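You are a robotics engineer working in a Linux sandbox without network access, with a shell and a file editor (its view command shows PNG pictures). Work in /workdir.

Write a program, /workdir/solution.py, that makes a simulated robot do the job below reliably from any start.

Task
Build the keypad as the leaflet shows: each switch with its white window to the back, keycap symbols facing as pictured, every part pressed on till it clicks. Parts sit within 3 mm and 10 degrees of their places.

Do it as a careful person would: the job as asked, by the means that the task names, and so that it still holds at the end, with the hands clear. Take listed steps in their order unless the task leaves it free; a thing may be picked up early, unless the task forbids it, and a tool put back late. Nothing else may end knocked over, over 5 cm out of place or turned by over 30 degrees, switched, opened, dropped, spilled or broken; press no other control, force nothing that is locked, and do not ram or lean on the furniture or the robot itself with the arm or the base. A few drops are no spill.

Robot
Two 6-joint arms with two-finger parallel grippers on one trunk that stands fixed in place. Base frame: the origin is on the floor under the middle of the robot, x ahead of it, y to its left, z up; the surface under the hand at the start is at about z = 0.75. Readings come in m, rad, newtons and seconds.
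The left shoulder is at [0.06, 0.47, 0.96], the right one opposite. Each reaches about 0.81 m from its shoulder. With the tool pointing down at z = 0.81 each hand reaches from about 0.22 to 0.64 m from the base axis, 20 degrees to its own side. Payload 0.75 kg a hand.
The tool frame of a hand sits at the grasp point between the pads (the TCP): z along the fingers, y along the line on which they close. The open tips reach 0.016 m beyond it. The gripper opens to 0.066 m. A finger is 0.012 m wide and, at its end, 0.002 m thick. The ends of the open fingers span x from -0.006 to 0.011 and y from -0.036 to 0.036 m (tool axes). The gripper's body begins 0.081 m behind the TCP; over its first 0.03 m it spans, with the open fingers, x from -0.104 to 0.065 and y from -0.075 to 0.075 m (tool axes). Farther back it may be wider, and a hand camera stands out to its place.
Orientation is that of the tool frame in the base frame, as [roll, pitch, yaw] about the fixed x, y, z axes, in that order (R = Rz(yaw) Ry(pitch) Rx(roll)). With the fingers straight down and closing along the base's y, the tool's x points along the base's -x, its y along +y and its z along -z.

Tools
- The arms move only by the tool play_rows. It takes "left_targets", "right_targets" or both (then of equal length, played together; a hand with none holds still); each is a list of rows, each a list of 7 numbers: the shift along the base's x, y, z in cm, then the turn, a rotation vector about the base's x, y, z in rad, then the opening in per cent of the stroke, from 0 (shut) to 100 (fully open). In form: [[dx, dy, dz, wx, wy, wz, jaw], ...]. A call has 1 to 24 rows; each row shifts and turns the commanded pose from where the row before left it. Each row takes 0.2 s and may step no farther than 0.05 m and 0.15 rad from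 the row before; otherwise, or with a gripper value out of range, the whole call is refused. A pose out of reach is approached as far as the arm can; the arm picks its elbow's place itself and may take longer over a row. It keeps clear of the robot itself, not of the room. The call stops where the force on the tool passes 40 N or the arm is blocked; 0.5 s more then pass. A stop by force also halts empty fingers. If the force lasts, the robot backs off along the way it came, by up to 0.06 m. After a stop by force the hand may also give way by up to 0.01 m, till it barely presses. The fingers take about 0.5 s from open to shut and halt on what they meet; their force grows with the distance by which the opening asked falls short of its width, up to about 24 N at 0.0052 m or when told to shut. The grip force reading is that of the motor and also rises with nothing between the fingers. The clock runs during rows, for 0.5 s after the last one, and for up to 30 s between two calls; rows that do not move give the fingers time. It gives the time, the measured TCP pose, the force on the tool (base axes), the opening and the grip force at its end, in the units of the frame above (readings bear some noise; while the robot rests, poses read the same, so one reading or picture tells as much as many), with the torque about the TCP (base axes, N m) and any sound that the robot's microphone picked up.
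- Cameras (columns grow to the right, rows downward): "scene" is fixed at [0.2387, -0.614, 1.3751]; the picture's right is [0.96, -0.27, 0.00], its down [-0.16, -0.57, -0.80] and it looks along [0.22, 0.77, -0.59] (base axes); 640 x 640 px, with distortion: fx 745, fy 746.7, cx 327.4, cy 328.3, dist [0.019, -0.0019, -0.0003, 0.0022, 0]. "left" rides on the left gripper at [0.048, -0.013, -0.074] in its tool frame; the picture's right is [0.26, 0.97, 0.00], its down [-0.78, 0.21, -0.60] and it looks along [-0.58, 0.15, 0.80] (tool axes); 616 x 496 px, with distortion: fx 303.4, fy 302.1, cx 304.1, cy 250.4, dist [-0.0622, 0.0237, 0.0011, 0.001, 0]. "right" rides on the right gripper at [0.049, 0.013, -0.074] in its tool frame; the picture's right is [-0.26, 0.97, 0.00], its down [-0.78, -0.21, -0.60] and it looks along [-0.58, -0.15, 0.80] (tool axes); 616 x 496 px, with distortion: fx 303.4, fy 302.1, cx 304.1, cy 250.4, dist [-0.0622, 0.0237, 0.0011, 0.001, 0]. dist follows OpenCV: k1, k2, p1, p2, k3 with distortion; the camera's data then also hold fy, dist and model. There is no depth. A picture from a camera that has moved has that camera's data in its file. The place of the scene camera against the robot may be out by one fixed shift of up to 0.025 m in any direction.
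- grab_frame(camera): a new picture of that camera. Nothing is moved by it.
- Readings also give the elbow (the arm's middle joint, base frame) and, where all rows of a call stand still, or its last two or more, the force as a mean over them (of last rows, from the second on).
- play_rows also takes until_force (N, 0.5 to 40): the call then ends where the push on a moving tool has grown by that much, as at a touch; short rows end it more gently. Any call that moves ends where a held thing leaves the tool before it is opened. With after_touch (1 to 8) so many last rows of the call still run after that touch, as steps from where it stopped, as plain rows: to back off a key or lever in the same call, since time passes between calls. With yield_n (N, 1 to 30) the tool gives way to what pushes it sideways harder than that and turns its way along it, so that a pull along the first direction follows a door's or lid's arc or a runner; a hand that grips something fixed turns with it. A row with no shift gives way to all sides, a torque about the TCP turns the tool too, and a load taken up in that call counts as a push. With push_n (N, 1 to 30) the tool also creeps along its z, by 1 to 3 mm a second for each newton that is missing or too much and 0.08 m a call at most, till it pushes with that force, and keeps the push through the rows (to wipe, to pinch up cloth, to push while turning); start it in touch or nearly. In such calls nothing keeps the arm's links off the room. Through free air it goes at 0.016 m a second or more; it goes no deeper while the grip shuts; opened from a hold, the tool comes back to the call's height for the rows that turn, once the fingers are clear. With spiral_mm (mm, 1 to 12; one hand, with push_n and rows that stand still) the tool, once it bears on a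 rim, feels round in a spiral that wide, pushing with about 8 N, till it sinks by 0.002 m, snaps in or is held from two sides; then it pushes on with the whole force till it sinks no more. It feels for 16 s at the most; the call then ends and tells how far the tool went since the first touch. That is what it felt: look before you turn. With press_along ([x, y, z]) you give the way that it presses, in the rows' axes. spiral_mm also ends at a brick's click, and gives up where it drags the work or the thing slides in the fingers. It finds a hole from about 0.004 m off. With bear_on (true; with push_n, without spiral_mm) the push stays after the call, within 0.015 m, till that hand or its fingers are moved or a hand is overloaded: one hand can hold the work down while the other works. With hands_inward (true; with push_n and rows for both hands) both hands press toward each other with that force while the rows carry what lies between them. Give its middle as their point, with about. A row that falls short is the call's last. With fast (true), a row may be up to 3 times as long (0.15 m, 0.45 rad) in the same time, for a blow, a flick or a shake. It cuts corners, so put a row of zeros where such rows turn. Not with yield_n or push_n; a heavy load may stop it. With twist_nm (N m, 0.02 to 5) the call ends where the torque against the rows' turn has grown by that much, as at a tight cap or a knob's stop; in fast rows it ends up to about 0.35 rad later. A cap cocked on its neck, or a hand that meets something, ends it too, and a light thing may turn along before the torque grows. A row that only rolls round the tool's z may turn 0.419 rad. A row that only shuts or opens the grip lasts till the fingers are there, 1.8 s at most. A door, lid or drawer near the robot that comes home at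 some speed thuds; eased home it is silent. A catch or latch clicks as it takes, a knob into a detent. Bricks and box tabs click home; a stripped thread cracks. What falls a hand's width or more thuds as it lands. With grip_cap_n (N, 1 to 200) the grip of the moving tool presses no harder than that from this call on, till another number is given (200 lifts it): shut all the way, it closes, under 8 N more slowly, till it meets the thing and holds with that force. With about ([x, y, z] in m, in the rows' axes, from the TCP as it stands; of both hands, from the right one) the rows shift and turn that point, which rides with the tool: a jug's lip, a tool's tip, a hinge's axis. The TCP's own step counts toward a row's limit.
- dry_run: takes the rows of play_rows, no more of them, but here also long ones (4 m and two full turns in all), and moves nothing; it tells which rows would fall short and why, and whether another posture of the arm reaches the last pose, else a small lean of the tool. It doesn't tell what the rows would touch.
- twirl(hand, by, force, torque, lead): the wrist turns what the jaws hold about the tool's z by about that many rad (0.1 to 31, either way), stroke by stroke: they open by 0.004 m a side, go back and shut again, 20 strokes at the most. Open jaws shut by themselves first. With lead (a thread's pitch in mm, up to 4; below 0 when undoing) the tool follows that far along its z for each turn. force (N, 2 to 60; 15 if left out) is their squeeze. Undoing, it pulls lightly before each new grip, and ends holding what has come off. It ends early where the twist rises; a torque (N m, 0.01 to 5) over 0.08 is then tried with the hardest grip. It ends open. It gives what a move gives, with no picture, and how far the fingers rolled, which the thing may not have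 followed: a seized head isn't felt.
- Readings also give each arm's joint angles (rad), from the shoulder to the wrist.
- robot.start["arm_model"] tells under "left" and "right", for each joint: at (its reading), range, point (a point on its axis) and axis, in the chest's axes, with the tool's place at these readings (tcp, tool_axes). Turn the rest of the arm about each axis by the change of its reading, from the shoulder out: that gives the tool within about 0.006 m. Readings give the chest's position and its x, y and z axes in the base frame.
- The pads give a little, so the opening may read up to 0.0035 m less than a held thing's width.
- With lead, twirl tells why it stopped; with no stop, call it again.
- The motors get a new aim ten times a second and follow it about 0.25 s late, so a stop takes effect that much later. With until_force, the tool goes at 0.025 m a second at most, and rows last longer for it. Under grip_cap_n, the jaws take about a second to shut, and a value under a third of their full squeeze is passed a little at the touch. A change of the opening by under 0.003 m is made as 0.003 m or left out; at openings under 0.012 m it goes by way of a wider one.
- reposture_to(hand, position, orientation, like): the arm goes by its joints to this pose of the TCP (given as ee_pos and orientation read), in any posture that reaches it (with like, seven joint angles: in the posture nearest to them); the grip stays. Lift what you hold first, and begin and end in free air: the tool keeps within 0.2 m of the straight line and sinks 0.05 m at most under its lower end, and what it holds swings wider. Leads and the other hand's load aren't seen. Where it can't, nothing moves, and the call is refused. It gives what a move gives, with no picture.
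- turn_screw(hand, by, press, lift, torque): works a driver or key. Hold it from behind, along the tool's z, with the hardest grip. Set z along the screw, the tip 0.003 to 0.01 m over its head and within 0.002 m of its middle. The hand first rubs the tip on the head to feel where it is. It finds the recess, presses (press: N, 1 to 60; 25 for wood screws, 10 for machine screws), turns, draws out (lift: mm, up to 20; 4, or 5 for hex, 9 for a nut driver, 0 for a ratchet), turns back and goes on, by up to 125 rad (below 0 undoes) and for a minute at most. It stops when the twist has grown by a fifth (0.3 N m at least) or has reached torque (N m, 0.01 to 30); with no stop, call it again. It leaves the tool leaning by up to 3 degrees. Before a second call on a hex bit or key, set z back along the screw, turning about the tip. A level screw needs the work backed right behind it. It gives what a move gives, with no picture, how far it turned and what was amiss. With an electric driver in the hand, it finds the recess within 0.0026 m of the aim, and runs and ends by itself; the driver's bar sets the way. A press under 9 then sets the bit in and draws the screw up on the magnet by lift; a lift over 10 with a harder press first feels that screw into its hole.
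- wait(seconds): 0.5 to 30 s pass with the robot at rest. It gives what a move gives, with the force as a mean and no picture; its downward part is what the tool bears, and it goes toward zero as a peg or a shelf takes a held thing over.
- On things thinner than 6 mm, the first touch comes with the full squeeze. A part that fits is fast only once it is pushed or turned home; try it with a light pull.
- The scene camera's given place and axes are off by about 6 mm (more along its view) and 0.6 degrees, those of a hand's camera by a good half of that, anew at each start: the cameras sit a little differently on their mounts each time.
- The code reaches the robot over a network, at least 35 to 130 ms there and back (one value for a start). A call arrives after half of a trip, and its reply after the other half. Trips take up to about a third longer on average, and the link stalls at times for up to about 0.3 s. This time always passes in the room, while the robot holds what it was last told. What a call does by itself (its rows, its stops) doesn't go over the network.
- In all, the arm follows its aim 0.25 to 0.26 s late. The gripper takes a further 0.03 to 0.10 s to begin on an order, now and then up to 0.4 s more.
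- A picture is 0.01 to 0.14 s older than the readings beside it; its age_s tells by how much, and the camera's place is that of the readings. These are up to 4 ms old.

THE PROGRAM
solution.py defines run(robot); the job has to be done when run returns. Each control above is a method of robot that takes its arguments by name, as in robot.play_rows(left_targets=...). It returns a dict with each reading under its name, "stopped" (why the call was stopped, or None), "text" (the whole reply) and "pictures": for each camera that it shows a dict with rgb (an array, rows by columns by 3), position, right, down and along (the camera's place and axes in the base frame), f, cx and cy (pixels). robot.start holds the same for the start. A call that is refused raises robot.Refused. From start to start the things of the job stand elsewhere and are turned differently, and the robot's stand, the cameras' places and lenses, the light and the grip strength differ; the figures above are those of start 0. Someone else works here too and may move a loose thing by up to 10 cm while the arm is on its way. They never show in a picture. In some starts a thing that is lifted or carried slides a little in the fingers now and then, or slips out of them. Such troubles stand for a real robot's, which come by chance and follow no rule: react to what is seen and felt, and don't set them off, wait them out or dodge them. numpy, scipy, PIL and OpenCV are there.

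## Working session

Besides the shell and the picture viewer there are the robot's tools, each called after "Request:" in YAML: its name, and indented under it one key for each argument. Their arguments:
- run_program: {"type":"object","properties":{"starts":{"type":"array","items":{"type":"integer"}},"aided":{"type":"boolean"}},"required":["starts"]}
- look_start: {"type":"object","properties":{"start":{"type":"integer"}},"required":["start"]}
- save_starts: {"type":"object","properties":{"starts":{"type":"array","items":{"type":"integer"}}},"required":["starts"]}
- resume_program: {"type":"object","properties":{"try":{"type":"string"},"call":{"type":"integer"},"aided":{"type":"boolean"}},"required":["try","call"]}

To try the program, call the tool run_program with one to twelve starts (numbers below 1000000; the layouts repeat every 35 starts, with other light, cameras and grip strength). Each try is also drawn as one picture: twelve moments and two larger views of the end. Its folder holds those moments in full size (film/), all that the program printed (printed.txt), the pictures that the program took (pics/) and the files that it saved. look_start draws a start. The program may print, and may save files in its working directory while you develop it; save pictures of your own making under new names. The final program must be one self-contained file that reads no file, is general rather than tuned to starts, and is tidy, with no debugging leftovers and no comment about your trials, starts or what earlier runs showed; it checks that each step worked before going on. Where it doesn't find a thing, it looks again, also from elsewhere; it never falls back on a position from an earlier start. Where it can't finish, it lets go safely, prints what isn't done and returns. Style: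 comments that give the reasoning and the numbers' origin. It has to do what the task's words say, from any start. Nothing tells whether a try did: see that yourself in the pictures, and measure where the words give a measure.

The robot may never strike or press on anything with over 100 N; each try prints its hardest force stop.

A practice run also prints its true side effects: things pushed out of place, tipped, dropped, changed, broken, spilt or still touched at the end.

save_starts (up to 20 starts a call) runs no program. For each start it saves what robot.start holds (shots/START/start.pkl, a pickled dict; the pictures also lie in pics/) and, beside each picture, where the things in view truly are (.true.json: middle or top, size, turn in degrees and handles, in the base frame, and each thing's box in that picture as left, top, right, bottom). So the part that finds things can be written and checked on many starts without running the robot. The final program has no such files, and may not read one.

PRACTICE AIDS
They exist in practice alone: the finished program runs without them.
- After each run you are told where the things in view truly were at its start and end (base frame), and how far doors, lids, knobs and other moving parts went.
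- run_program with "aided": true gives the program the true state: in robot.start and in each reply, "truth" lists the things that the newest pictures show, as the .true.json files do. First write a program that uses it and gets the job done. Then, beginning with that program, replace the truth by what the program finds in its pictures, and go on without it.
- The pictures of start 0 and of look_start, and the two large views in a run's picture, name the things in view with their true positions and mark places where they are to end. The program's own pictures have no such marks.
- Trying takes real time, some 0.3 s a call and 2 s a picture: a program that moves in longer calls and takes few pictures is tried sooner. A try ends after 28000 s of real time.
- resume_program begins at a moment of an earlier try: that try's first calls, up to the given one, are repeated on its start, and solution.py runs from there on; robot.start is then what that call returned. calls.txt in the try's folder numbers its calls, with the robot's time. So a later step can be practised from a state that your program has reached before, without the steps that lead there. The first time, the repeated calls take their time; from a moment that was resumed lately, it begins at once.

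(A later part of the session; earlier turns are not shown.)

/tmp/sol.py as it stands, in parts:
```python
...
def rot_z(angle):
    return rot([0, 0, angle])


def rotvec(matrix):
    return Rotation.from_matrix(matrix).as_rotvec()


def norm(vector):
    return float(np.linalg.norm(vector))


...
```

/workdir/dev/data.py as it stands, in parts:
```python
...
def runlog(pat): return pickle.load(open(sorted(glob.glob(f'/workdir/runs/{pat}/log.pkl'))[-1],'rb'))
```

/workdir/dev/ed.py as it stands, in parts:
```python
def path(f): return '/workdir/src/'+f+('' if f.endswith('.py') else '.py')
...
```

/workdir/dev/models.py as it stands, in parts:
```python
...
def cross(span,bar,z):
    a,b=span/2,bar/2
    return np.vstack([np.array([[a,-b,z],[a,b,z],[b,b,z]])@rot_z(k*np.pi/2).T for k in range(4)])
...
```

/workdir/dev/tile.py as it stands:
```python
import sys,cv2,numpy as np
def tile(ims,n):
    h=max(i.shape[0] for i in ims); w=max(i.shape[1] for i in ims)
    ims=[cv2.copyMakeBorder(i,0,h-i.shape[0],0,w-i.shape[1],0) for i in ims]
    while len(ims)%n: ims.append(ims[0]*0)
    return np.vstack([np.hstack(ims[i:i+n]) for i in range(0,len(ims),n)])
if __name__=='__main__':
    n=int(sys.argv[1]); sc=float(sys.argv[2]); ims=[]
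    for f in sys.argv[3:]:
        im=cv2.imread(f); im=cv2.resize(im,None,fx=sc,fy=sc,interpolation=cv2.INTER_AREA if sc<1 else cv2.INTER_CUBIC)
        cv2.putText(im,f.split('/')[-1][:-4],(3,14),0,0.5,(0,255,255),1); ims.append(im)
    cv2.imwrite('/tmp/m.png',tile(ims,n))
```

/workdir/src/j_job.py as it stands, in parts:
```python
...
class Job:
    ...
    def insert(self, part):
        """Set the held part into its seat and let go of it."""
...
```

```bash
cd /workdir && cat src/header.txt && cat src/a_geometry.py src/b_arm.py src/c_shapes.py
```

```text
"""Builds the three-key keypad: three switches, three keycaps, then the knob.

The arms are soft and their readings are some degrees off, while the parts fit
to a fraction of a millimetre. So everything is steered by the hand cameras:
drawn models of the case and the parts are fitted to the pictures, a held part is
measured against its seat in one and the same picture, and the last millimetre is
found by touch. A part counts as done when it has clicked and is seen in its seat.
"""
import copy
import itertools

import cv2
import numpy as np
from scipy.spatial.transform import Rotation

MM = 0.001
DEG = np.pi / 180
TABLE = 0.75
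UP = np.array([0.0, 0.0, 1.0])


# ---------------------------------------------------------------- geometry

def rot(vector):
    return cv2.Rodrigues(np.asarray(vector, float))[0]


def rot_x(angle):
    return rot([angle, 0, 0])


def rot_y(angle):
    return rot([0, angle, 0])


def rot_z(angle):
    return rot([0, 0, angle])


def rotvec(matrix):
    return Rotation.from_matrix(matrix).as_rotvec()


def norm(vector):
    return float(np.linalg.norm(vector))


def wrap(angle):
    return (angle + np.pi) % (2 * np.pi) - np.pi


def swing(a, b):
    """The shortest turn, as a rotation vector, from unit vector a to b."""
    axis = np.cross(a, b)
    return axis * np.arctan2(norm(axis), a @ b) / max(norm(axis), 1e-12)


class Pose:
    """A rigid frame; a @ b chains frames, a(points) carries points."""

    def __init__(self, p=(0, 0, 0), R=np.eye(3)):
        self.p = np.array(p, float)
        self.R = np.array(R, float)

    def __matmul__(self, other):
        return Pose(self(other.p), self.R @ other.R)

    def __call__(self, points):
        return np.asarray(points) @ self.R.T + self.p

    def inv(self):
        return Pose(-self.R.T @ self.p, self.R.T)

    def moved(self, shift, turn=(0, 0, 0)):
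        """Shifted, and turned about its own origin, in the parent's axes."""
        return Pose(self.p + shift, rot(turn) @ self.R)

    def minus(self, other):
        """The shift and turn for which other.moved() gives this frame."""
        return np.r_[self.p - other.p, rotvec(self.R @ other.R.T)]

    @property
    def yaw(self):
        return np.arctan2(self.R[1, 0] - self.R[0, 1], self.R[0, 0] + self.R[1, 1])

    @property
    def tilt(self):
        return np.arccos(np.clip(self.R[2, 2], -1, 1))


DOWN = np.diag([-1.0, 1.0, -1.0])


def pointing(yaw, lean=0.0, roll=0.0):
    """Tool axes with the camera looking toward yaw and the fingers leant that way."""
    return rot_z(yaw) @ rot_y(-lean) @ rot_x(roll) @ DOWN


from a_geometry import *  #DEV
# -------------------------------------------------------------------- arms

# Link lengths, from robot.start["arm_model"] turned back to zero readings.
UPPER_ARM = np.array([0.05955, 0.0, 0.3])
FOREARM = 0.3
WRIST_TO_TCP = 0.1998
STROKE = 0.066
# A joint rests short of its aim by its sag, and by a band of friction on the
# side it came from (rad, measured with slow sweeps of each joint).
SAG = np.array([0, -20, -8, 0, 2, 0]) * 1e-3
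BAND = np.array([3.5, 9, 4.5, 1, 1.5, 2]) * 1e-3
# Stiffness of shoulder and elbow (N m/rad): motor torque against aim error.
SHOULDER_STIFFNESS, ELBOW_STIFFNESS = 140.0, 370.0


class Blocked(Exception):
    """A move cannot be made, or met something on its way."""


class Arm:
    """One arm, steered joint by joint so that sag and friction can be allowed for."""

    def __init__(self, robot, side):
        self.robot, self.side = robot, side
        self.sign = 1 if side == "left" else -1
        self.shoulder = np.array([0.06, 0.47 * self.sign, 0.96])
        self.jaw = 100.0
        self.sounds = []
        self.take(robot.start)
        self.aim = self.q + SAG

    def forward(self, q):
        upper = rot_z(-self.sign * q[0]) @ rot_y(q[1])
        fore = upper @ rot_y(q[2])
        R = fore @ rot_z(-self.sign * q[3]) @ rot_y(q[4]) @ rot_z(-self.sign * q[5])
        return Pose(self.shoulder + upper @ UPPER_ARM + fore[:, 2] * FOREARM
                    + R[:, 2] * WRIST_TO_TCP, R)

    def joints(self, pose):
        """Elbow-up solution; a pose out of reach gives a straight arm."""
        wrist = pose.p - WRIST_TO_TCP * pose.R[:, 2] - self.shoulder
        heading = np.arctan2(wrist[1], wrist[0])
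        upper, crank = norm(UPPER_ARM), np.arctan2(UPPER_ARM[0], UPPER_ARM[2])
        bend = np.arccos(np.clip((wrist @ wrist - upper ** 2 - FOREARM ** 2)
                                 / (2 * upper * FOREARM), -1, 1))
        rise = (np.arctan2(norm(wrist[:2]), wrist[2])
                - np.arctan2(FOREARM * np.sin(bend), upper + FOREARM * np.cos(bend)))
        M = (rot_z(heading) @ rot_y(rise + bend)).T @ pose.R
        return np.array([-self.sign * heading, rise - crank, bend + crank,
                         -self.sign * np.arctan2(M[1, 2], M[0, 2]),
                         np.arccos(np.clip(M[2, 2], -1, 1)),
                         -self.sign * np.arctan2(M[2, 1], -M[2, 0])])

    @staticmethod
    def slack(q):
        """How far (rad) the posture is from a straight elbow or wrist, or a joint's end."""
        return min(q[2] - 0.38, 2.6 - q[2], q[4] - 0.2, 2.15 - q[4], 3.0 - abs(q[5]),
                   1.9 - abs(q[3]), 1.2 - q[1], 2.0 - abs(q[0]))

    def take(self, reply):
        turn = Rotation.from_euler("xyz", reply[self.side + "_orientation"])
        self.read = Pose(reply[self.side + "_ee_pos"], turn.as_matrix())
        self.q = self.joints(self.read)
        self.width = reply[self.side + "_grip_width"]
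        self.force = np.array(reply[self.side + "_force"])
        self.reply = reply

    def play(self, aims, jaws=None, **how):
        """Send joint aims, one a row; longer steps are split to fit the row limits."""
        rows, last = [], self.forward(self.aim)
        for i, aim in enumerate(aims):
            pose = self.forward(aim)
            step = pose.minus(last)
            count = int(max(norm(step[:3]) / 0.048, norm(step[3:]) / 0.148)) + 1
            self.jaw = self.jaw if jaws is None else jaws[i]
            row = np.r_[step[:3] * 100 / count, step[3:] / count, self.jaw]
            rows += [row.tolist()] * count
            last = pose
        self.aim = np.array(aims[-1])
        for first in range(0, len(rows), 24):
            reply = self.robot.play_rows(**{self.side + "_targets": rows[first:first + 24]}, **how)
            self.take(reply)
            if hasattr(self, "trace"): self.trace(rows, reply)  #DEV
            self.sounds += [line for line in reply["text"].splitlines() if line.startswith("heard")]
            if reply["stopped"]:
                self.aim = self.q + SAG
                raise Blocked(reply["stopped"])

    def route(self, start, goal, stride):
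        """Postures from start to goal: an arc about the shoulder, with the wrist
        rolled the way round that keeps it inside its range."""
        def coordinates(q):
            pose = self.forward(q)
            arm = pose.p - self.shoulder
            lean = swing(-UP, pose.R[:, 2])
            yaw = Pose(R=rot(-lean) @ pose.R @ DOWN).yaw
            near = self.sign * (q[5] + q[3] * np.cos(q[4]) - q[0])
            return np.r_[np.arctan2(arm[1], arm[0]), norm(arm[:2]), arm[2], lean,
                         near + wrap(yaw - near)]

        a, b = coordinates(start), coordinates(goal)
        length = norm([(b[0] - a[0]) * max(a[1], b[1]), b[1] - a[1], b[2] - a[2]])
        count = int(max(length / stride, norm(b[3:] - a[3:]) / 0.135)) + 1
        path = []
        for t in np.arange(1, count + 1) / count:
            c = a + t * (b - a)
            place = self.shoulder + [c[1] * np.cos(c[0]), c[1] * np.sin(c[0]), c[2]]
            path.append(self.joints(Pose(place, rot(c[3:6]) @ rot_z(c[6]) @ DOWN)))
        return path

    def move(self, *poses, stride=0.03, jaw=None, free=True, **how):
        """Go through poses as the motors read them. A free move also corrects the
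        aim by what was missed; one that may end in contact must not."""
        aims, here = [], self.q
        for pose in poses:
            goal = self.joints(pose)
            if self.slack(goal) < -0.06 and norm(pose.p - self.read.p) > 0.05:
                raise Blocked("out of reach")
            path = self.route(here, goal, stride)
            for i, q in enumerate(path):
                ahead = q - (path[i - 3] if i >= 3 else here)
                aims.append(q + SAG + BAND * np.clip(ahead / 0.002, -1, 1))
            here = goal
        if jaw is not None:
            self.jaw = min(100.0, 100 * jaw / STROKE)
        # After a long step the arm needs one more row to come to rest.
        self.play(aims + aims[-1:] * (stride > 0.02), **how)
        if free:
            # Aims scatter by about 2.5 mrad, so half of a small miss is chance.
            miss = np.clip(self.q - here, -0.02, 0.02)
            self.aim += miss - np.clip(miss / 2, -0.0025, 0.0025)

    def bears(self):
        """Whether the tool leans on something; friction alone reads up to about 10 N."""
        return self.force[2] > 14

    def clicked(self):
        return any("snap" in sound or "click" in sound for sound in self.sounds)

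    def grip(self, opening):
        self.jaw = min(100.0, 100 * opening / STROKE)
        self.play([self.aim] * 2)

    def load(self, newtons):
        """The change of aim that presses straight down; shifting the aim down
        instead would tip the stiff wrist and drag the work sideways."""
        arm = norm((self.read.p - self.shoulder)[:2])
        elbow = (rot_y(self.q[1]) @ UPPER_ARM)[0]
        return newtons * np.array([0, arm / SHOULDER_STIFFNESS,
                                   (arm - elbow) / ELBOW_STIFFNESS, 0, 0, 0])


from a_geometry import *  #DEV
# ------------------------------------------------------------------ shapes

# What a surface looks like.
NOTHING, BODY, WHITE, DARK, METAL, MIRROR, TINTED, RIBBED, VAGUE = range(9)
# How far the edges of each can be trusted.
TRUST = np.array([1, 1, 1, 1, 1, 0.3, 0.3, 0.6, 0])


def ring(width, depth, z, radius=0.0, x=0.0, y=0.0, steps=2):
    """Corners, anticlockwise, of a level rectangle with rounded corners (mm)."""
    corners = []
    for k, (sx, sy) in enumerate([(1, 1), (-1, 1), (-1, -1), (1, -1)]):
        for a in (k + np.linspace(0, 1, steps + 1 if radius else 1)) * np.pi / 2:
            corners.append([x + sx * (width / 2 - radius) + radius * np.cos(a),
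                            y + sy * (depth / 2 - radius) + radius * np.sin(a), z])
    return np.array(corners)


def disc(diameter, z, x=0.0, y=0.0, sides=20):
    a = np.arange(sides) * 2 * np.pi / sides
    return np.c_[x + diameter / 2 * np.cos(a), y + diameter / 2 * np.sin(a), np.full(sides, z)]


class Shape:
    """Convex blocks stacked along z, with flat marks on them. Faces that share a
    label form one smooth surface and show no edge between them."""

    def __init__(self, scale=1.0):
        self.unit = scale * MM
        self.points = np.zeros((0, 3))
        self.faces, self.labels, self.spans = [], [], []
        self.normals, self.anchors = np.zeros((0, 3)), np.zeros((0, 3))
        self.looks = [NOTHING]

    def label(self, look):
        self.looks.append(look)
        return len(self.looks) - 1

    def face(self, corners, label, span):
        corners = np.asarray(corners) * self.unit
        normal = np.cross(corners, np.roll(corners, -1, 0)).sum(0)
        self.faces.append(len(self.points) + np.arange(len(corners)))
        self.points = np.vstack([self.points, corners])
        self.normals = np.vstack([self.normals, normal / norm(normal)])
        self.anchors = np.vstack([self.anchors, corners[0]])
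        self.labels.append(label)
        self.spans.append(span)

    def block(self, low, high, look, top=None, plain=False):
        span = (low[0][2] * MM, high[0][2] * MM)
        side = self.label(look)
        for i in range(len(low)):
            self.face([low[i - 1], low[i], high[i], high[i - 1]], side, span)
        self.face(low[::-1], side if plain else self.label(look), span)
        self.face(high, side if plain else self.label(look if top is None else top), span)
        return self

    def mark(self, corners, look):
        """A mark on the block added last."""
        self.face(corners, self.label(look), self.spans[-1])
        return self

    def facing(self, eye):
        """The faces seen from eye (own axes), farthest block first."""
        spans = np.array(self.spans)
        gap = np.maximum(spans[:, 0] - eye[2], eye[2] - spans[:, 1])
        front = np.einsum("ij,ij->i", self.normals, eye - self.anchors) > 0
        return [i for i in np.argsort(-gap, kind="stable") if front[i]]


# Sizes (mm) were fitted to close pictures, scaled by the usual key pitch of 19.05.
# The case's origin is the middle of its top, with x toward the shaft and y to the
# back; a part's origin is its middle.
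CASE_HEIGHT = 22 * MM
KEY_X = (-38.05, -19.0, 0.05)
SHAFT_X = 36.0


def case_shape():
    edge = ring(120, 54, -1, 6, steps=4)
    shape = Shape().block(ring(120, 54, -22, 6, steps=4), edge, MIRROR, plain=True)
    shape.block(edge, ring(118, 52, 0, 5, steps=4), METAL)
    for x in KEY_X:
        shape.mark(ring(14.7, 14.7, 0, x=x), DARK)
    shape.block(disc(12.5, 0, SHAFT_X, sides=6), disc(12.5, 1, SHAFT_X, sides=6), MIRROR)
    return shape.block(disc(6, 1, SHAFT_X, sides=12), disc(6, 13, SHAFT_X, sides=12), MIRROR)


def switch_shape():
    def stem(z):
        arm = np.array([[2, -0.6, z], [2, 0.6, z], [0.6, 0.6, z]])
        return np.vstack([arm @ rot_z(k * np.pi / 2).T for k in range(4)])

    shape = Shape(1.018).block(disc(4, -9, sides=8), disc(4, -5.6, sides=8), DARK, plain=True)
    shape.block(ring(13.5, 13.5, -5.6), ring(13.7, 13.7, -0.8), DARK, plain=True)
    shape.block(ring(15.6, 15.6, -0.8), ring(15.6, 15.6, 0), BODY)
    shape.block(ring(13.8, 13.8, 0, 0.6, steps=1), ring(13.35, 13.35, 5.3, 0.6, steps=1), BODY)
    shape.mark(ring(7.95, 3.25, 5.3, y=4.75), WHITE)
    return shape.block(stem(5.3), stem(9), TINTED)


def cap_shape(marks, look):
    shoulder = ring(14.9, 14.9, 3.9, 0.9)
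    shape = Shape(1.015).block(ring(18, 18, -4.6, 1), shoulder, BODY)
    shape.mark(ring(4.6, 4.6, -4.6)[::-1], DARK)
    shape.block(shoulder, ring(14.4, 14.4, 4.6, 0.9), BODY, plain=True)
    for corners in marks:
        shape.mark(corners, look)
    return shape


def arrow(tip, base, half):
    corners = [(tip, 0, 4.6), (base, half, 4.6), (base, -half, 4.6)]
    return corners if tip > base else corners[::-1]


def knob_shape():
    return Shape().block(disc(21.9, -7.3, sides=24), disc(21.6, 7.3, sides=24), RIBBED, top=BODY)
```

```bash
cd /workdir && cat dev/watch.py dev/ed.py dev/o.sh dev/k.sh dev/ov.py; ls runs | tail -20; df -h /workdir | tail -1; nproc; free -g
```

```text
"""Development wrapper: runs the job with logs (out.txt, trace.txt, log.pkl)."""
import sys,os,time,pickle,traceback; sys.path.insert(0,'/workdir/src'); sys.path.insert(0,'/workdir/dev')
import j_job
from j_job import *
np.set_printoptions(precision=1,suppress=True,linewidth=200)
def nm(n): return n.replace('key switch','switch').replace('keycap','cap').replace('volume ','').replace('keypad ','')
class Watch:
    def __init__(s,robot):
        s.T={}; s.log=[]; s.f=open('out.txt','w'); s.tf=open('trace.txt','w'); s.t=0; s.calls=0
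        s.truth(robot.start.get('truth')); j_job.note=s.note
        w=s
        def trace(h,rows,r):
            w.t=r['t']; print('   #',h.side[0],len(rows),np.sum(rows,0)[:3]*10,'->',h.pose.p*1000,'F',h.force,'w',round(h.width*1000,1),'aim-q',(h.aim-h.q)*1000,(r['stopped'] or '')[:80],[l for l in r['text'].splitlines() if l.startswith('heard')] or '',file=w.tf,flush=True)
        Arm.trace=trace
        Hand.saw=staticmethod(s.saw)
    def truth(s,t):
        if t: s.T.update({nm(x['name']):x for x in t})
    def saw(s,h,v,pic,truth):
        s.truth(truth)
        png=cv2.imencode('.png',np.clip(np.round(v.rgb),0,255).astype('uint8'))[1]
        if len(s.log)>=12: s.flush(s.log[-12])
        s.log.append(dict(pic,rgb=None,png=png,truth=dict(s.T),width=v.width,side=h.side,view=v,gains=h.gains,notes=[],held=h.held and h.held.name,held_at=h.held_at and Pose(h.held_at.p,h.held_at.R)))
    def rel(s,p):
        if p.name not in s.T or 'case' not in s.T: return ''
        c=s.T['case']; t=s.T[p.name]; c=Pose(c['centre'],rot_z(c['yaw']*DEG))
        return f"TRUE {(c.inv()(np.array(t['centre']))*1000-[0,0,5]-p.seat.p*1000*[1,1,0])} y{wrap(t['yaw']*DEG-c.yaw)/DEG:.0f} T{t['tilt']}"
    def err(s,p,pose):
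        if pose is None: return 'none'
        o=f"{pose.p*1000} y{pose.yaw/DEG:.0f} T{pose.tilt/DEG:.0f}"
        t=s.T.get(p.name)
        if t: o+=f" ERR {(pose.p-t['centre'])*1000-[0,0,5*(p.kind=='case')]} y{wrap(pose.yaw-t['yaw']*DEG)/DEG:.0f} T{t['tilt']}"
        return o
    def note(s,what,*a):
        def yl(R): return f"y{np.arctan2(-R[0,1],R[1,1])/DEG:.0f}/l{np.arcsin(-R[2,0])/DEG:.0f}"
        if what in('spot','track'):
            s.log[-1]['notes'].append((what,a[0].name,a[1],a[2],a[0].pose)); a=(a[0].name,round(a[1],2),s.err(a[0],a[2]))
        elif what=='in hand':
            s.log[-1]['notes'].append((what,a[0].name,a[1],a[3],None)); r=a[2].hand.inv()@a[3]
            a=(a[0].name,round(a[1],2),r.p*1000,rotvec(r.R@DOWN)[:2]/DEG if abs(wrap(Pose(R=r.R@DOWN).yaw))<1.6 else rotvec(r.R@pointing(np.pi))[:2]/DEG)
        elif what=='gauge': a=(a[1].p*1000,rotvec(a[1].R)/DEG,s.rel(a[0]),'F',a[2])
        elif what=='inspect': a=(a[0].name,round(a[1],2),a[2].p*1000,rotvec(a[2].R)/DEG,s.rel(a[0]))
        elif what=='SEATED': a=(a[0].name,s.rel(a[0]))
        elif what=='ferry': a=(a[0].name,round(a[1],1))+((a[2].side,yl(a[3]),'->',a[4]*1000,yl(a[5])) if a[1]<1e9 else ())
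        elif what=='survey':
            j=a[0]; t=j.plan.table; o=[f"leaflet {t.leaflet:.3f}"]
            for p in j.plan.loose+[j.case]:
                tr=s.T.get(p.name); o.append(p.name.replace(' switch','S').replace(' cap','C')+':'+','.join(f"{norm((l-tr['centre'])[:2])*1000:.0f}" if tr else str(l[:2]*1000) for l in p.leads))
            a=o; s.log[-1]['table']=dict(top=t.top,bare=t.bare.copy(),around=t.around.astype('f2'))
        a=[x.name if isinstance(x,Part) else round(float(x),2) if isinstance(x,(float,np.floating)) else np.array(x) if isinstance(x,list) and x and isinstance(x[0],float) else x for x in a]
        for f in (s.f,s.tf): print(f"{s.t:.0f}s v{len(s.log)-1}",what,*a,file=f,flush=True)
    def flush(s,d):
        v=d.pop('view',None)
        if v: d.update(campose=v.pose,hand=v.hand,read=v.read,covers=v.covers)
    def done(s):
        import resource; s.note('MB',resource.getrusage(0).ru_maxrss//1024)
        for d in s.log: s.flush(d)
        pickle.dump(s.log,open('log.pkl','wb'))
def run(robot):
    w=Watch(robot)
    try: j_job.run(robot)
    except Exception: w.note('CRASH',traceback.format_exc()); print('CRASH',traceback.format_exc()[-200:])
    finally: w.done()
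def path(f): return '/workdir/src/'+f+('' if f.endswith('.py') else '.py')
def sub(f,a,b,n=1):
    f=path(f); s=open(f).read()
    if a not in s: print('NOT FOUND',f,a[:90]); return
    open(f,'w').write(s.replace(a,b,n))
def between(f,a,b,new):
    f=path(f); s=open(f).read()
    if a not in s: print('NOT FOUND',f,a[:90]); return
    i=s.index(a); j=s.index(b,i) if b else len(s); open(f,'w').write(s[:i]+new+s[j:])
#!/bin/bash
# o.sh RUN from to : compact out.txt between views
awk -v a=$2 -v b=$3 '{v=substr($2,2)+0} v>=a && v<=b' runs/$1*/out.txt | grep -v "${4:-zzz}" | sed -E 's/ +/ /g; s/\[ /[/g; s/^[0-9]+s //; s/ switch/S/; s/ cap/C/; s/ F \[.*//' | cut -c1-140
#!/bin/bash
# k.sh RUN from to : key lines only
bash dev/o.sh $1 ${2:-0} ${3:-999} "landed\|gauge\|track case\|in hand\|spot case\|press\|calibrated${4:+\\|$4}" | sed -E 's/ \(the readings.*//; s/; the commanded.*//; s/stopped in row [0-9]+ \([a-z]+ hand\): //'
"""ov.py RUN cols zoom v1 v2 ...: overlays of the fits noted in those views."""
import sys; sys.path.insert(0,'/workdir/dev')
from data import *
from j_job import *
L=runlog(sys.argv[1]); cols=int(sys.argv[2]); half=int(sys.argv[3]); P={p.name:p for p in part_list()}; C=case_shape(); ims=[]
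for i in map(int,sys.argv[4:]):
    d=L[i]; v=load(d); N=[n for n in d['notes'] if n[3] is not None]
    items=[(C if n[1]=='case' else P[n[1]].shape,n[3]) for n in N][::-1]
    cov=[v.covers[1 if d['side']=='left' else 0]] if d['held'] else v.covers
    if not N or half==0:
        im=(255*np.clip(v.rgb[:,:,::-1]/np.percentile(v.rgb,99.5),0,1)**.7).astype('uint8').copy()
        if N:
            for u in v.project(Outline(v,items,cov).points): cv2.circle(im,(int(u[0]),int(u[1])),0,(255,255,0),-1)
    else:
        zoom=max(1,int(220/half)); o=v.project(N[0][3].p).astype(int)-half
        M=np.array([[zoom,0,(0.5-o[0])*zoom-.5],[0,zoom,(0.5-o[1])*zoom-.5]],float)
        im=cv2.warpAffine(v.rgb[:,:,::-1].astype('f'),M,(2*half*zoom,)*2,flags=cv2.INTER_CUBIC)
        im=(255*np.clip(im/max(np.percentile(im,99.7),1),0,1)**.7).astype('uint8')
        for u in (v.project(Outline(v,items,cov).points)-o+.5)*zoom-.5: cv2.circle(im,(int(u[0]*16),int(u[1]*16)),10,(255,255,0),-1,cv2.LINE_AA,4)
    ims.append(label(im,f"v{i} "+' '.join(f"{n[1][:6]} {n[2]:.2f}" for n in d['notes'])))
show(ims,cols)
027_start58
028_start58
029_start39
029_start42
029_start47
029_start58
030_start39
030_start47
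030_start58
031_start47
031_start58
032_start55
032_start59
032_start70
032_start71
033_start38
033_start40
033_start43
033_start44
033_start62
/dev/vda        252G  5.0G   77G   7% /
2
               total        used        free      shared  buff/cache   available
Mem:               3           0           3           0           0           3
Swap:              0           0           0
```

```bash
cd /workdir && bash dev/k.sh 033_start44 0 999 | cut -c1-150 | head -120
```

```text
v9 survey leaflet 0.683 blueS:59,25 orangeS:44,304,294 purpleS:52,39 yellowC:37 greenC:50,424,437 redC:18,33 knob:75,103,214 case:15,270,310
v10 level right [5.3 1.7 0. ] -3.71
v11 level left [-2.2 -2.5 0. ] 5.21
v11 survey leaflet 0.636 blueS:36 orangeS:31,317,310 purpleS:39 yellowC:27 greenC:41 redC:29,15 knob:47,125,29 case:35,268,322
v11 builder [2.8 7.1]
v12 ferry case 1.2 left y93/l-0 -> [350. 210. 750.] y30/l-0
v14 gripped case 54.4 [0.3 0. -0.1]
v14 set down case [1.5 -1.3 2.5] [-1.9 3. 9.7] 3.45
v15 ferry case 3.7 left y29/l35 -> [310. 80. 750.] y30/l42
v16 SETBACK the case is no longer there
v17 ferry case 5.4 left y-151/l-0 -> [300. 80. 750.] y-45/l-0
v19 gripped case 54.0 [0.3 -0.3 0.4]
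v19 set down case [2.3 -2.3 2. ] [1. -1. 3.8] 4.25
v20 ferry case 2.7 left y-45/l35 -> [350. 210. 750.] y45/l42
v21 SETBACK the case is no longer there
v22 ferry case 4.2 left y135/l-0 -> [350. 210. 750.] y45/l-0
v24 gripped case 54.0 [0.2 -0.1 -0.4]
v24 set down case [2.3 1. 1.7] [-0.4 1. 8.9] 4.55
v25 ferry case 11.8 left y44/l-0 -> [340. 360. 750.] y60/l-0
v27 gripped case 54.0 [0.5 -0.8 -0.4]
v27 set down case [1.4 -0.5 0.4] [0.2 0.3 9.1] 3.61
v28 level left [0.8 -5.8 0. ] 0.69
v29 spot blueS 1.62 [601.8 30.5 756.6] y94 T0 ERR [12.8 23.5 -2.4] y3 T0
v29 ferry blueS 4.4 left y-26/l42 -> [480. 230. 750.] y-90/l42
v30 track blueS 0.0 none
v30 SETBACK the blueS is no longer there
v32 spot blueS 1.15 [574.4 -46.9 760.5] y21 T93 ERR [9.4 28.1 2.5] y12 T79
v33 spot blueS 0.0 none
v34 spot blueS 1.24 [555.2 -56.8 763. ] y29 T93 ERR [-9.8 18.2 5. ] y20 T79
v35 spot blueS 1.0 [560.5 -67.5 756.6] y47 T29 ERR [-4.5 7.5 -1.4] y38 T79
v35 ferry blueS 13.9 right y174/l-35 -> [300. 170. 750.] y60/l42
v36 track blueS 1.68 [558.1 -57.4 755.4] y15 T77 ERR [-6.9 17.6 -2.6] y6 T79
v37 track blueS 1.74 [559.7 -58.1 755. ] y15 T76 ERR [-5.3 16.9 -3. ] y6 T79
v37 gripped blueS 14.3 [-0.4 2.4 1.9]
v37 set down blueS [1.7 0.5 0.4] [-2.3 -11.2 7.2] 20.9
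v38 spot blueS 1.22 [301.5 150.9 760.2] y-117 T98 ERR [-8.5 9.9 2.2] y2 T79
v39 spot blueS 1.34 [316.4 158. 759.8] y63 T99 ERR [6.4 17. 1.8] y-178 T79
v39 ferry blueS 3.1 left y-117/l-35 -> [420. 190. 750.] y60/l50
v40 track blueS 1.49 [322.8 162. 763.4] y-112 T85 ERR [12.8 21. 5.4] y7 T79
v41 track blueS 1.62 [321.9 159.9 765. ] y-111 T81 ERR [11.9 18.9 7. ] y8 T79
v41 gripped blueS 14.5 [-1.4 -2.4 2.2]
v41 set down blueS [2.3 0.8 10.3] [-4.9 3.9 16.8] 5.44
v42 spot blueS 1.7 [410.3 180.1 760.6] y58 T0 ERR [3.3 13.1 1.6] y3 T0
v43 track blueS 1.58 [411.1 178.6 759.2] y57 T0 ERR [4.1 11.6 0.2] y2 T0
v44 track blueS 1.6 [410.9 178.1 758.2] y58 T0 ERR [3.9 11.1 -0.8] y3 T0
v44 gripped blueS 14.5 [-0.3 0.5 0.2]
v48 SETBACK the blueS has slid up between the fingers
v49 set down blueS [0.2 -1. 1.3] [0.7 -2. 10.8] 3.49
v50 ferry case 5.2 left y-120/l-0 -> [340. 50. 750.] y-120/l-0
v52 gripped case 53.8 [-0.3 -0. -0.1]
v52 SETBACK the held thing left the tool
v53 ferry case 3.1 left y59/l-0 -> [330. 190. 750.] y-90/l-0
v55 gripped case 53.8 [0.1 -0.1 0.1]
v55 set down case [0.2 0.4 1.7] [-7.6 9. 8.2] 0.3
v56 level left [0.8 -5.5 0. ] 0.02
v57 spot blueS 1.68 [440.2 198.3 761.2] y150 T0 ERR [4.2 10.3 2.2] y3 T0
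v58 track blueS 1.75 [439.6 199.6 760.8] y150 T1 ERR [3.6 11.6 1.8] y3 T0
v59 track blueS 1.83 [439.8 199.5 760.1] y150 T1 ERR [3.8 11.5 1.1] y3 T0
v59 gripped blueS 14.5 [-0. 0.2 -0.6]
v63 inspect blueS 1.51 [0.1 -0.3 1.8] [-2.1 -0.6 -0.1] TRUE [-0. 0. 2.] y0 T0
v64 inspect blueS 1.52 [0. -0.1 0.5] [-2.1 -0.1 -0.2] TRUE [-0. 0. 1.] y0 T0
v64 SEATED blueS TRUE [-0. 0. 1.] y0 T0
v66 spot orangeS 1.51 [582. 202.3 761.5] y-170 T0 ERR [4. 8.3 2.5] y3 T0
v66 ferry orangeS 0.2 left y-170/l-15 -> [320. 60. 750.] y-60/l-15
v67 track orangeS 1.5 [580.9 205.9 757.5] y-170 T1 ERR [2.9 11.9 -1.5] y3 T0
v68 track orangeS 1.51 [580.9 206. 756.1] y-169 T1 ERR [2.9 12. -2.9] y4 T0
v68 gripped orangeS 14.3 [-0.6 -0.7 -1.9]
v68 set down orangeS [1.9 -1.5 7.9] [4.9 -5.7 14.1] 0.27
v69 spot orangeS 1.69 [322.3 65.4 758.6] y-64 T29 ERR [9.3 17.4 -0.4] y0 T25
v70 track orangeS 1.64 [313.7 52.5 760.1] y-64 T28 ERR [0.7 4.5 1.1] y0 T25
v71 track orangeS 1.67 [314.9 53.7 757.2] y-65 T28 ERR [1.9 5.7 -1.8] y-1 T25
v71 gripped orangeS 14.5 [0.8 -0.3 -0.1]
v76 inspect orangeS 1.74 [0.7 -0.1 0.4] [-4.1 -1.7 -1.1] TRUE [1. 0.1 2. ] y0 T0
v77 inspect orangeS 1.64 [0.2 -0. 0. ] [-2.7 -1.1 -0.9] TRUE [-0. 0. 1.] y0 T0
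v77 SEATED orangeS TRUE [-0. 0. 1.] y0 T0
v79 spot purpleS 1.31 [601.7 81.6 759.9] y-31 T26 ERR [-14.3 23.6 0.9] y7 T0
v80 spot purpleS 0.0 none
v80 ferry purpleS 1.4 left y-32/l27 -> [450. 190. 750.] y-90/l42
v81 track purpleS 1.34 [609.2 77.5 762.2] y-27 T25 ERR [-6.8 19.5 3.2] y11 T0
v82 track purpleS 1.37 [614.2 75. 759.3] y-24 T18 ERR [-1.8 17. 0.3] y14 T0
v82 SETBACK a finger lands on something beside the purpleS
v84 spot purpleS 1.46 [615.8 73.2 756.1] y-32 T1 ERR [-0.2 15.2 -2.9] y6 T0
v84 ferry purpleS 2.5 left y163/l-35 -> [460. 180. 750.] y120/l-35
v85 track purpleS 1.73 [626.3 76. 750.9] y-34 T1 ERR [10.3 18. -8.1] y4 T0
v86 track purpleS 1.76 [627.1 72.8 749.7] y-35 T0 ERR [11.1 14.8 -9.3] y3 T0
v86 gripped purpleS 14.7 [-0. -1.4 0.2]
v86 set down purpleS [3.2 0.3 1.5] [-2.3 1.5 4.6] 0.71
v87 spot purpleS 1.61 [460.1 195.5 760.9] y-47 T0 ERR [1.1 10.5 1.9] y2 T0
v88 track purpleS 1.76 [462.3 196.1 760.8] y-46 T1 ERR [3.3 11.1 1.8] y3 T0
v89 track purpleS 1.81 [462.5 195.7 760.1] y-46 T1 ERR [3.5 10.7 1.1] y3 T0
v89 gripped purpleS 14.5 [-0.2 -0.2 -0.4]
v90 SETBACK the case is no longer there
v91 set down purpleS [1.1 0.3 3.4] [-8.7 2.9 12.3] 13.07
v93 spot purpleS 1.6 [454. 409.6 759.5] y-60 T29 ERR [1. 2.6 1.5] y5 T33
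v93 ferry purpleS 1.2 left y30/l15 -> [380. 300. 750.] y60/l42
v94 track purpleS 1.52 [453.7 419.5 755.8] y-61 T32 ERR [0.7 12.5 -2.2] y4 T33
v95 track purpleS 1.46 [454.8 419.5 756. ] y-60 T33 ERR [1.8 12.5 -2. ] y5 T33
v95 gripped purpleS 14.3 [-1.3 0.2 -0.1]
v95 set down purpleS [2.3 -2.4 7.2] [-5.3 2.3 21.9] 4.9
v96 spot purpleS 1.64 [367.1 291.1 758. ] y-34 T24 ERR [1.1 11.1 -1. ] y2 T25
v97 track purpleS 1.41 [366.7 274.7 762.2] y-35 T26 ERR [0.7 -5.3 3.2] y1 T25
v98 track purpleS 1.54 [368.1 273.8 758.2] y-36 T30 ERR [2.1 -6.2 -0.8] y0 T25
v98 gripped purpleS 14.5 [-0.1 0. 0.5]
v99 SETBACK the purpleS has slid up between the fingers
v100 set down purpleS [-0.7 0. -2.7] [-1.6 0. 3.9] 5.63
v102 spot purpleS 1.71 [473.8 130. 759.8] y-23 T30 ERR [4.8 13. 1.8] y5 T33
v103 track purpleS 1.75 [469.9 119.1 763.4] y-27 T36 ERR [0.9 2.1 5.4] y1 T33
v104 track purpleS 1.66 [470.9 119.1 763.7] y-27 T35 ERR [1.9 2.1 5.7] y1 T33
v104 gripped purpleS 14.5 [1.5 0.5 0.8]
v109 inspect purpleS 1.73 [0.8 0.1 0.2] [-1.9 -2. -0.6] TRUE [0.9 0.1 2. ] y0 T0
v110 inspect purpleS 1.73 [0.5 0.1 -0.7] [-2.1 -1.3 0.2] TRUE [-0.1 0. 1. ] y0 T0
v110 SEATED purpleS TRUE [-0.1 0. 1. ] y0 T0
v112 spot yellowC 1.6 [392.8 122.3 756.8] y159 T1 ERR [3.8 16.3 1.8] y2 T0
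v112 ferry yellowC 1.4 left y70/l27 -> [460. 190. 750.] y-30/l27
v113 track yellowC 1.63 [396.3 123.8 762.1] y162 T1 ERR [7.3 17.8 7.1] y5 T0
v114 track yellowC 1.62 [396.3 123.3 761.9] y162 T1 ERR [7.3 17.3 6.9] y5 T0
v114 gripped yellowC 17.0 [0.1 0.5 -1.1]
v114 set down yellowC [-0.9 0.8 -2.2] [-1.7 1.4 3.2] 1.08
v115 spot yellowC 1.54 [457. 186.2 756.9] y65 T0 ERR [4. 12.2 1.9] y3 T0
v115 ferry yellowC 2.1 left y-10/l-0 -> [390. 280. 750.] y-30/l-0
```

```bash
cd /workdir && bash dev/k.sh 033_start44 116 999 "track" | cut -c1-130 | grep -v gripped | head -70; grep -n "v5[0-2] \|v9[0-1] " runs/033_start44/out.txt | cut -c1-170
```

```text
v117 set down yellowC [2. -0.3 2.1] [-1.2 1.6 11. ] 0.51
v118 spot yellowC 1.56 [390.1 281.1 757.1] y60 T0 ERR [2.1 11.1 2.1] y3 T0
v118 ferry yellowC 0.9 left y-30/l15 -> [470. 160. 750.] y-30/l15
v120 set down yellowC [1.4 -2.1 -0.2] [-1. -0.5 3.4] 0.93
v121 spot yellowC 1.5 [471.2 156.6 756.8] y60 T0 ERR [4.2 12.6 1.8] y3 T0
v121 ferry yellowC 0.8 left y-30/l15 -> [450. 210. 750.] y-30/l15
v123 set down yellowC [1.2 -0.4 0. ] [-2.2 1. 10.7] 0.69
v124 spot yellowC 1.57 [451.8 207.4 757.2] y59 T0 ERR [2.8 12.4 2.2] y2 T0
v124 ferry yellowC 3.2 left y164/l-15 -> [400. 100. 750.] y-60/l-15
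v126 set down yellowC [0.9 -1.1 6.1] [3.7 -4.2 12.1] 0.88
v126 SETBACK the yellowC does not come to hand
v128 spot yellowC 1.63 [400.9 99.4 756.8] y-153 T0 ERR [5.9 15.4 1.8] y3 T0
v128 ferry yellowC 0.7 left y-48/l-0 -> [460. 190. 750.] y-30/l-0
v130 set down yellowC [-1. -0.9 1.4] [-8. 4.7 6.7] 0.32
v131 spot yellowC 1.58 [459.3 189.7 757.6] y-119 T0 ERR [3.3 12.7 2.6] y3 T0
v131 ferry yellowC 2.1 left y-29/l15 -> [300. 40. 750.] y-60/l15
v133 set down yellowC [0.3 0.8 -2.4] [-1.6 0.8 2.6] 2.13
v134 spot yellowC 1.59 [299.7 39.8 756.8] y-151 T1 ERR [9.7 18.8 1.8] y3 T0
v134 ferry yellowC 0.8 left y-61/l27 -> [400. 110. 750.] y-60/l27
v136 set down yellowC [0. 1.9 -3. ] [-4.5 5.7 3.5] 1.59
v137 spot yellowC 1.6 [401.9 115.2 757. ] y-151 T0 ERR [5.9 15.2 2. ] y3 T0
v137 ferry yellowC 0.2 left y-61/l-15 -> [440. 200. 750.] y-30/l-15
v139 set down yellowC [1.5 1.1 6.4] [-2.9 3.7 12.4] 1.39
v140 spot yellowC 1.5 [439.8 203.4 757. ] y-120 T0 ERR [2.8 12.4 2. ] y3 T0
v140 ferry yellowC 1.7 left y-30/l-0 -> [310. 80. 750.] y-60/l-0
v142 set down yellowC [1.2 0.4 0.7] [0.6 0. 7.9] 0.8
v142 SETBACK the yellowC does not come to hand
v144 spot yellowC 1.61 [311.4 82.1 756.6] y-150 T1 ERR [8.4 19.1 1.6] y3 T0
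v144 ferry yellowC 0.2 left y-60/l15 -> [430. 140. 750.] y-30/l15
v146 set down yellowC [1.5 0.5 -1.3] [0.3 -0.4 3.4] 1.25
v147 spot yellowC 1.52 [430.3 139.6 757.3] y-120 T0 ERR [4.3 14.6 2.3] y3 T0
v147 ferry yellowC 2.2 left y-30/l35 -> [380. 300. 750.] y-90/l35
v149 set down yellowC [4.3 -1.5 11.7] [-11.4 8. 35.8] 2.84
v149 SETBACK the force on the tool passed its limit at 40 N
v151 spot yellowC 1.58 [376.5 315.4 756.9] y-178 T0 ERR [0.5 7.4 1.9] y3 T0
v151 ferry yellowC 0.1 left y92/l-0 -> [320. 60. 750.] y-60/l-0
v153 set down yellowC [1.2 -1.5 1.4] [-5.6 10.2 7.3] 0.6
v154 spot yellowC 1.64 [322.1 58.6 756.9] y29 T1 ERR [9.1 18.6 1.9] y2 T0
v154 ferry yellowC 0.7 left y-46/l-0 -> [480. 200. 750.] y-30/l-0
v156 set down yellowC [1.7 -1.3 2.8] [0.8 -1.2 8.3] 0.38
v157 spot yellowC 1.51 [484.8 197.3 756.5] y60 T0 ERR [3.8 11.3 1.5] y3 T0
v157 ferry yellowC 1.8 left y-30/l-0 -> [410. 110. 750.] y-60/l-0
v159 SETBACK the held thing left the tool
v161 spot yellowC 1.59 [437.1 79.8 764.1] y163 T101 ERR [5.1 18.8 6.1] y-87 T104
v161 ferry yellowC 5.9 left y-47/l-0 -> [460. 200. 750.] y30/l42
v163 set down yellowC [2. -2.3 6.8] [-5.2 4. 13.9] 64.89
v164 spot yellowC 1.63 [461.4 200.1 756.7] y-26 T180 ERR [1.4 12.1 1.7] y16 T180
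v164 ferry yellowC 9.8 left y-128/l-35 -> [380. 320. 750.] y120/l50
v166 set down yellowC [1.2 -0.9 15.3] [-15.8 5.9 34.8] 94.87
v166 SETBACK the yellowC does not get down to the table
v167 set down yellowC [1.7 -2.2 5.8] [-0.3 -2.5 8.3] 103.07
v169 spot yellowC 1.55 [300.9 2.4 765.9] y115 T102 ERR [7.9 18.4 7.9] y0 T104
v169 ferry yellowC 1.1 left y28/l-35 -> [440. 190. 750.] y-90/l42
v171 set down yellowC [0.8 -1.1 9.1] [-15.1 9. 21. ] 27.28
v172 spot yellowC 1.71 [439.9 209.6 756.6] y1 T0 ERR [2.9 10.6 1.6] y2 T0
v172 ferry yellowC 1.8 left y106/l15 -> [350. 90. 750.] y-60/l15
v174 SETBACK the held thing left the tool
v176 spot yellowC 1.68 [435.9 205.3 758.1] y-5 T1 ERR [0.9 11.3 3.1] y3 T0
v176 ferry yellowC 3.0 left y-80/l-15 -> [440. 410. 750.] y-60/l-15
v180 spot yellowC 1.64 [448.2 209.6 757.7] y-3 T0 ERR [3.2 11.6 2.7] y3 T0
v180 ferry yellowC 4.3 left y102/l-15 -> [330. 30. 750.] y-0/l-15
v182 set down yellowC [1.7 -0.6 5.3] [-8.5 12.7 11.6] 1.34
v183 spot yellowC 1.43 [334.6 33. 757.5] y-88 T1 ERR [7.6 20. 2.5] y3 T0
v183 ferry yellowC 2.2 left y17/l-27 -> [440. 410. 750.] y-30/l-27
v185 set down yellowC [-0.7 -2.1 10.6] [-9.2 0.2 24.7] 0.53
v186 spot yellowC 1.61 [435.3 408.3 757.2] y-120 T0 ERR [0.3 3.3 2.2] y3 T0
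v186 ferry yellowC 5.2 left y-30/l15 -> [290. 100. 750.] y-60/l15
v188 set down yellowC [-1.1 0.4 -3.1] [-3.6 3.9 4.6] 1.38
v189 spot yellowC 1.62 [289.3 99.9 756.8] y-149 T1 ERR [9.3 18.9 1.8] y3 T0
v189 ferry yellowC 3.2 left y-44/l-0 -> [300. 40. 750.] y-60/l-0
82:354s v50 spot case 0.72 [342.9 357.6 772.1] y-120 T4 ERR [1.9 7.6 0.1] y4 T0
83:354s v50 ferry case 5.2 left y-120/l-0 -> [340.  50. 750.] y-120/l-0
84:358s v51 track case 0.74 [342.3 356.1 773.1] y-120 T1 ERR [1.3 6.1 1.1] y4 T0
85:359s v52 track case 0.73 [342.1 356.4 773.3] y-120 T0 ERR [1.1 6.4 1.3] y4 T0
86:364s v52 gripped case 53.8 [-0.3 -0.  -0.1]
87:366s v52 SETBACK stopped in row 3 (left hand): the held thing left the tool; the commanded pose is now the measured one
165:600s v90 in hand purple switch 1.73 [ 0.2  0.2 -1.7] [-2.1 -2. ]
166:600s v90 track case 0.13 [346.2 187.5 772.8] y90 T2 ERR [21.2 12.5  0.8] y3 T0
167:600s v90 SETBACK the case is no longer there
168:613s v91 set down purple switch [1.1 0.3 3.4] [-8.7  2.9 12.3] 13.07
```

```bash
cd /workdir && python dev/ov.py 033_start44 2 0 15 16 21 90
```

```text
(no output)
```

```bash
cd /workdir && cat dev/data.py | head -40; cat > /tmp/piv.py <<'E'
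import sys,glob; sys.path.insert(0,'/workdir/dev')
from data import *
from j_job import *
np.set_printoptions(precision=2,suppress=True,linewidth=200)
allr=[]
for run in sorted(glob.glob('/workdir/runs/03[0-3]_*')):
    L=runlog(run.split('/')[-1])
    for side in('left','right'):
        rows=[]
        for d in L:
            if d['side']!=side or 'hand' not in d: continue
            for n in d['notes']:
                if n[0]=='track' and n[3] is not None and n[1] in d['truth'] and n[2]>(0.6 if n[1]=='case' else 1.4):
                    e=n[3].p-d['truth'][n[1]]['centre']-[0,0,.005*(n[1]=='case')]
                    if norm(e)>0.04: continue
                    lean=rotvec(d['hand'].R@d['read'].R.T); z=d['read'].R[:,2]
                    rise=(d['hand']@TIPS_IN_TOOL.inv()).p[2]-d['read'].p[2]
                    sh=np.array([.06,.47*(1 if side=='left' else -1),.96]); a=(d['read'].p-sh)[:2]; h=a/norm(a)
                    rows.append([e[2]-rise,np.cross(lean,z)[2],norm(a)-.45,z[:2]@h,z[:2]@[-h[1],h[0]],*(rot_z(np.arctan2(h[1],h[0])).T@lean)[:2]])
        r=np.array(rows)
        if len(r)<15: continue
        r=r[np.linalg.norm(r[:,5:7]-r[-1,5:7],axis=1)<0.02]
        X=np.c_[np.ones(len(r)),r[:,2:5]]; c=np.linalg.lstsq(X,r[:,0],rcond=None)[0]
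        print(run[-11:],side,len(r),'lean',r[-1,5:7]/DEG,'sd',round(r[:,0].std()*1e3,1),'->',round((r[:,0]-X@c).std()*1e3,1),'span,along,across (mm)',c[1:]*1e3,'pred along,across @0.2:',200*np.array([r[-1,6],-r[-1,5]]), 'rng',np.ptp(r[:,3:5],axis=0))
E
python /tmp/piv.py
```

```text
import sys; sys.path.insert(0,'/workdir/src'); sys.path.insert(0,'/workdir/dev')
import pickle,glob,numpy as np,cv2
from tile import tile
np.set_printoptions(precision=1,suppress=True,linewidth=170)
def logs(pat):
    out={}
    for f in sorted(glob.glob(f'/workdir/runs/{pat}/log.pkl')):
        out[f.split('/')[-2]]=pickle.load(open(f,'rb'))
    return out
def tr(d,name): return next((t for t in d['truth'] if t['name']==name),None)
def show(ims,n,f='/tmp/m.png'): cv2.imwrite(f,tile(ims,n))
def label(im,t): im=np.ascontiguousarray(im); cv2.putText(im,t,(2,11),0,0.4,(0,255,255),1); return im
from d_vision import *
def overlay(view,items,zoom=3,half=None,gam=.7,covers=None,pts=None):
    o,s=window(view,items,10)
    if half: o=(o+s//2-half); s=np.array([2*half,2*half])
    M=np.array([[zoom,0,(0.5-o[0])*zoom-.5],[0,zoom,(0.5-o[1])*zoom-.5]],float)
    im=cv2.warpAffine(view.rgb[:,:,::-1].astype('f'),M,tuple(int(v) for v in s*zoom),flags=cv2.INTER_CUBIC)
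    im=(255*np.clip(im/max(np.percentile(im,99.7),1),0,1)**gam).astype('uint8')
    line=Outline(view,items,view.covers if covers is None else covers)
    for u in (view.project(line.points)-o+.5)*zoom-.5:
        cv2.circle(im,(int(u[0]*16),int(u[1]*16)),9 if zoom<4 else 14,(255,255,0),-1,cv2.LINE_AA,4)
    return im
def load(d):
    rgb=cv2.imdecode(d['png'],1).astype('f')
    v=View(dict(d,rgb=rgb)); v.pose=d['campose']; v.hand=d['hand']; v.covers=list(d['covers'][:2]); v.width=d['width']; v.read=d['read']; return v
def runlog(pat): return pickle.load(open(sorted(glob.glob(f'/workdir/runs/{pat}/log.pkl'))[-1],'rb'))Traceback (most recent call last):
  File "/tmp/piv.py", line 7, in <module>
    L=runlog(run.split('/')[-1])
  File "/workdir/dev/data.py", line 27, in runlog
    def runlog(pat): return pickle.load(open(sorted(glob.glob(f'/workdir/runs/{pat}/log.pkl'))[-1],'rb'))
                                             ~~~~~~~~~~~~~~~~~~~~~~~~~~~~~~~~~~~~~~~~~~~~~~~~~^^^^
IndexError: list index out of range
```

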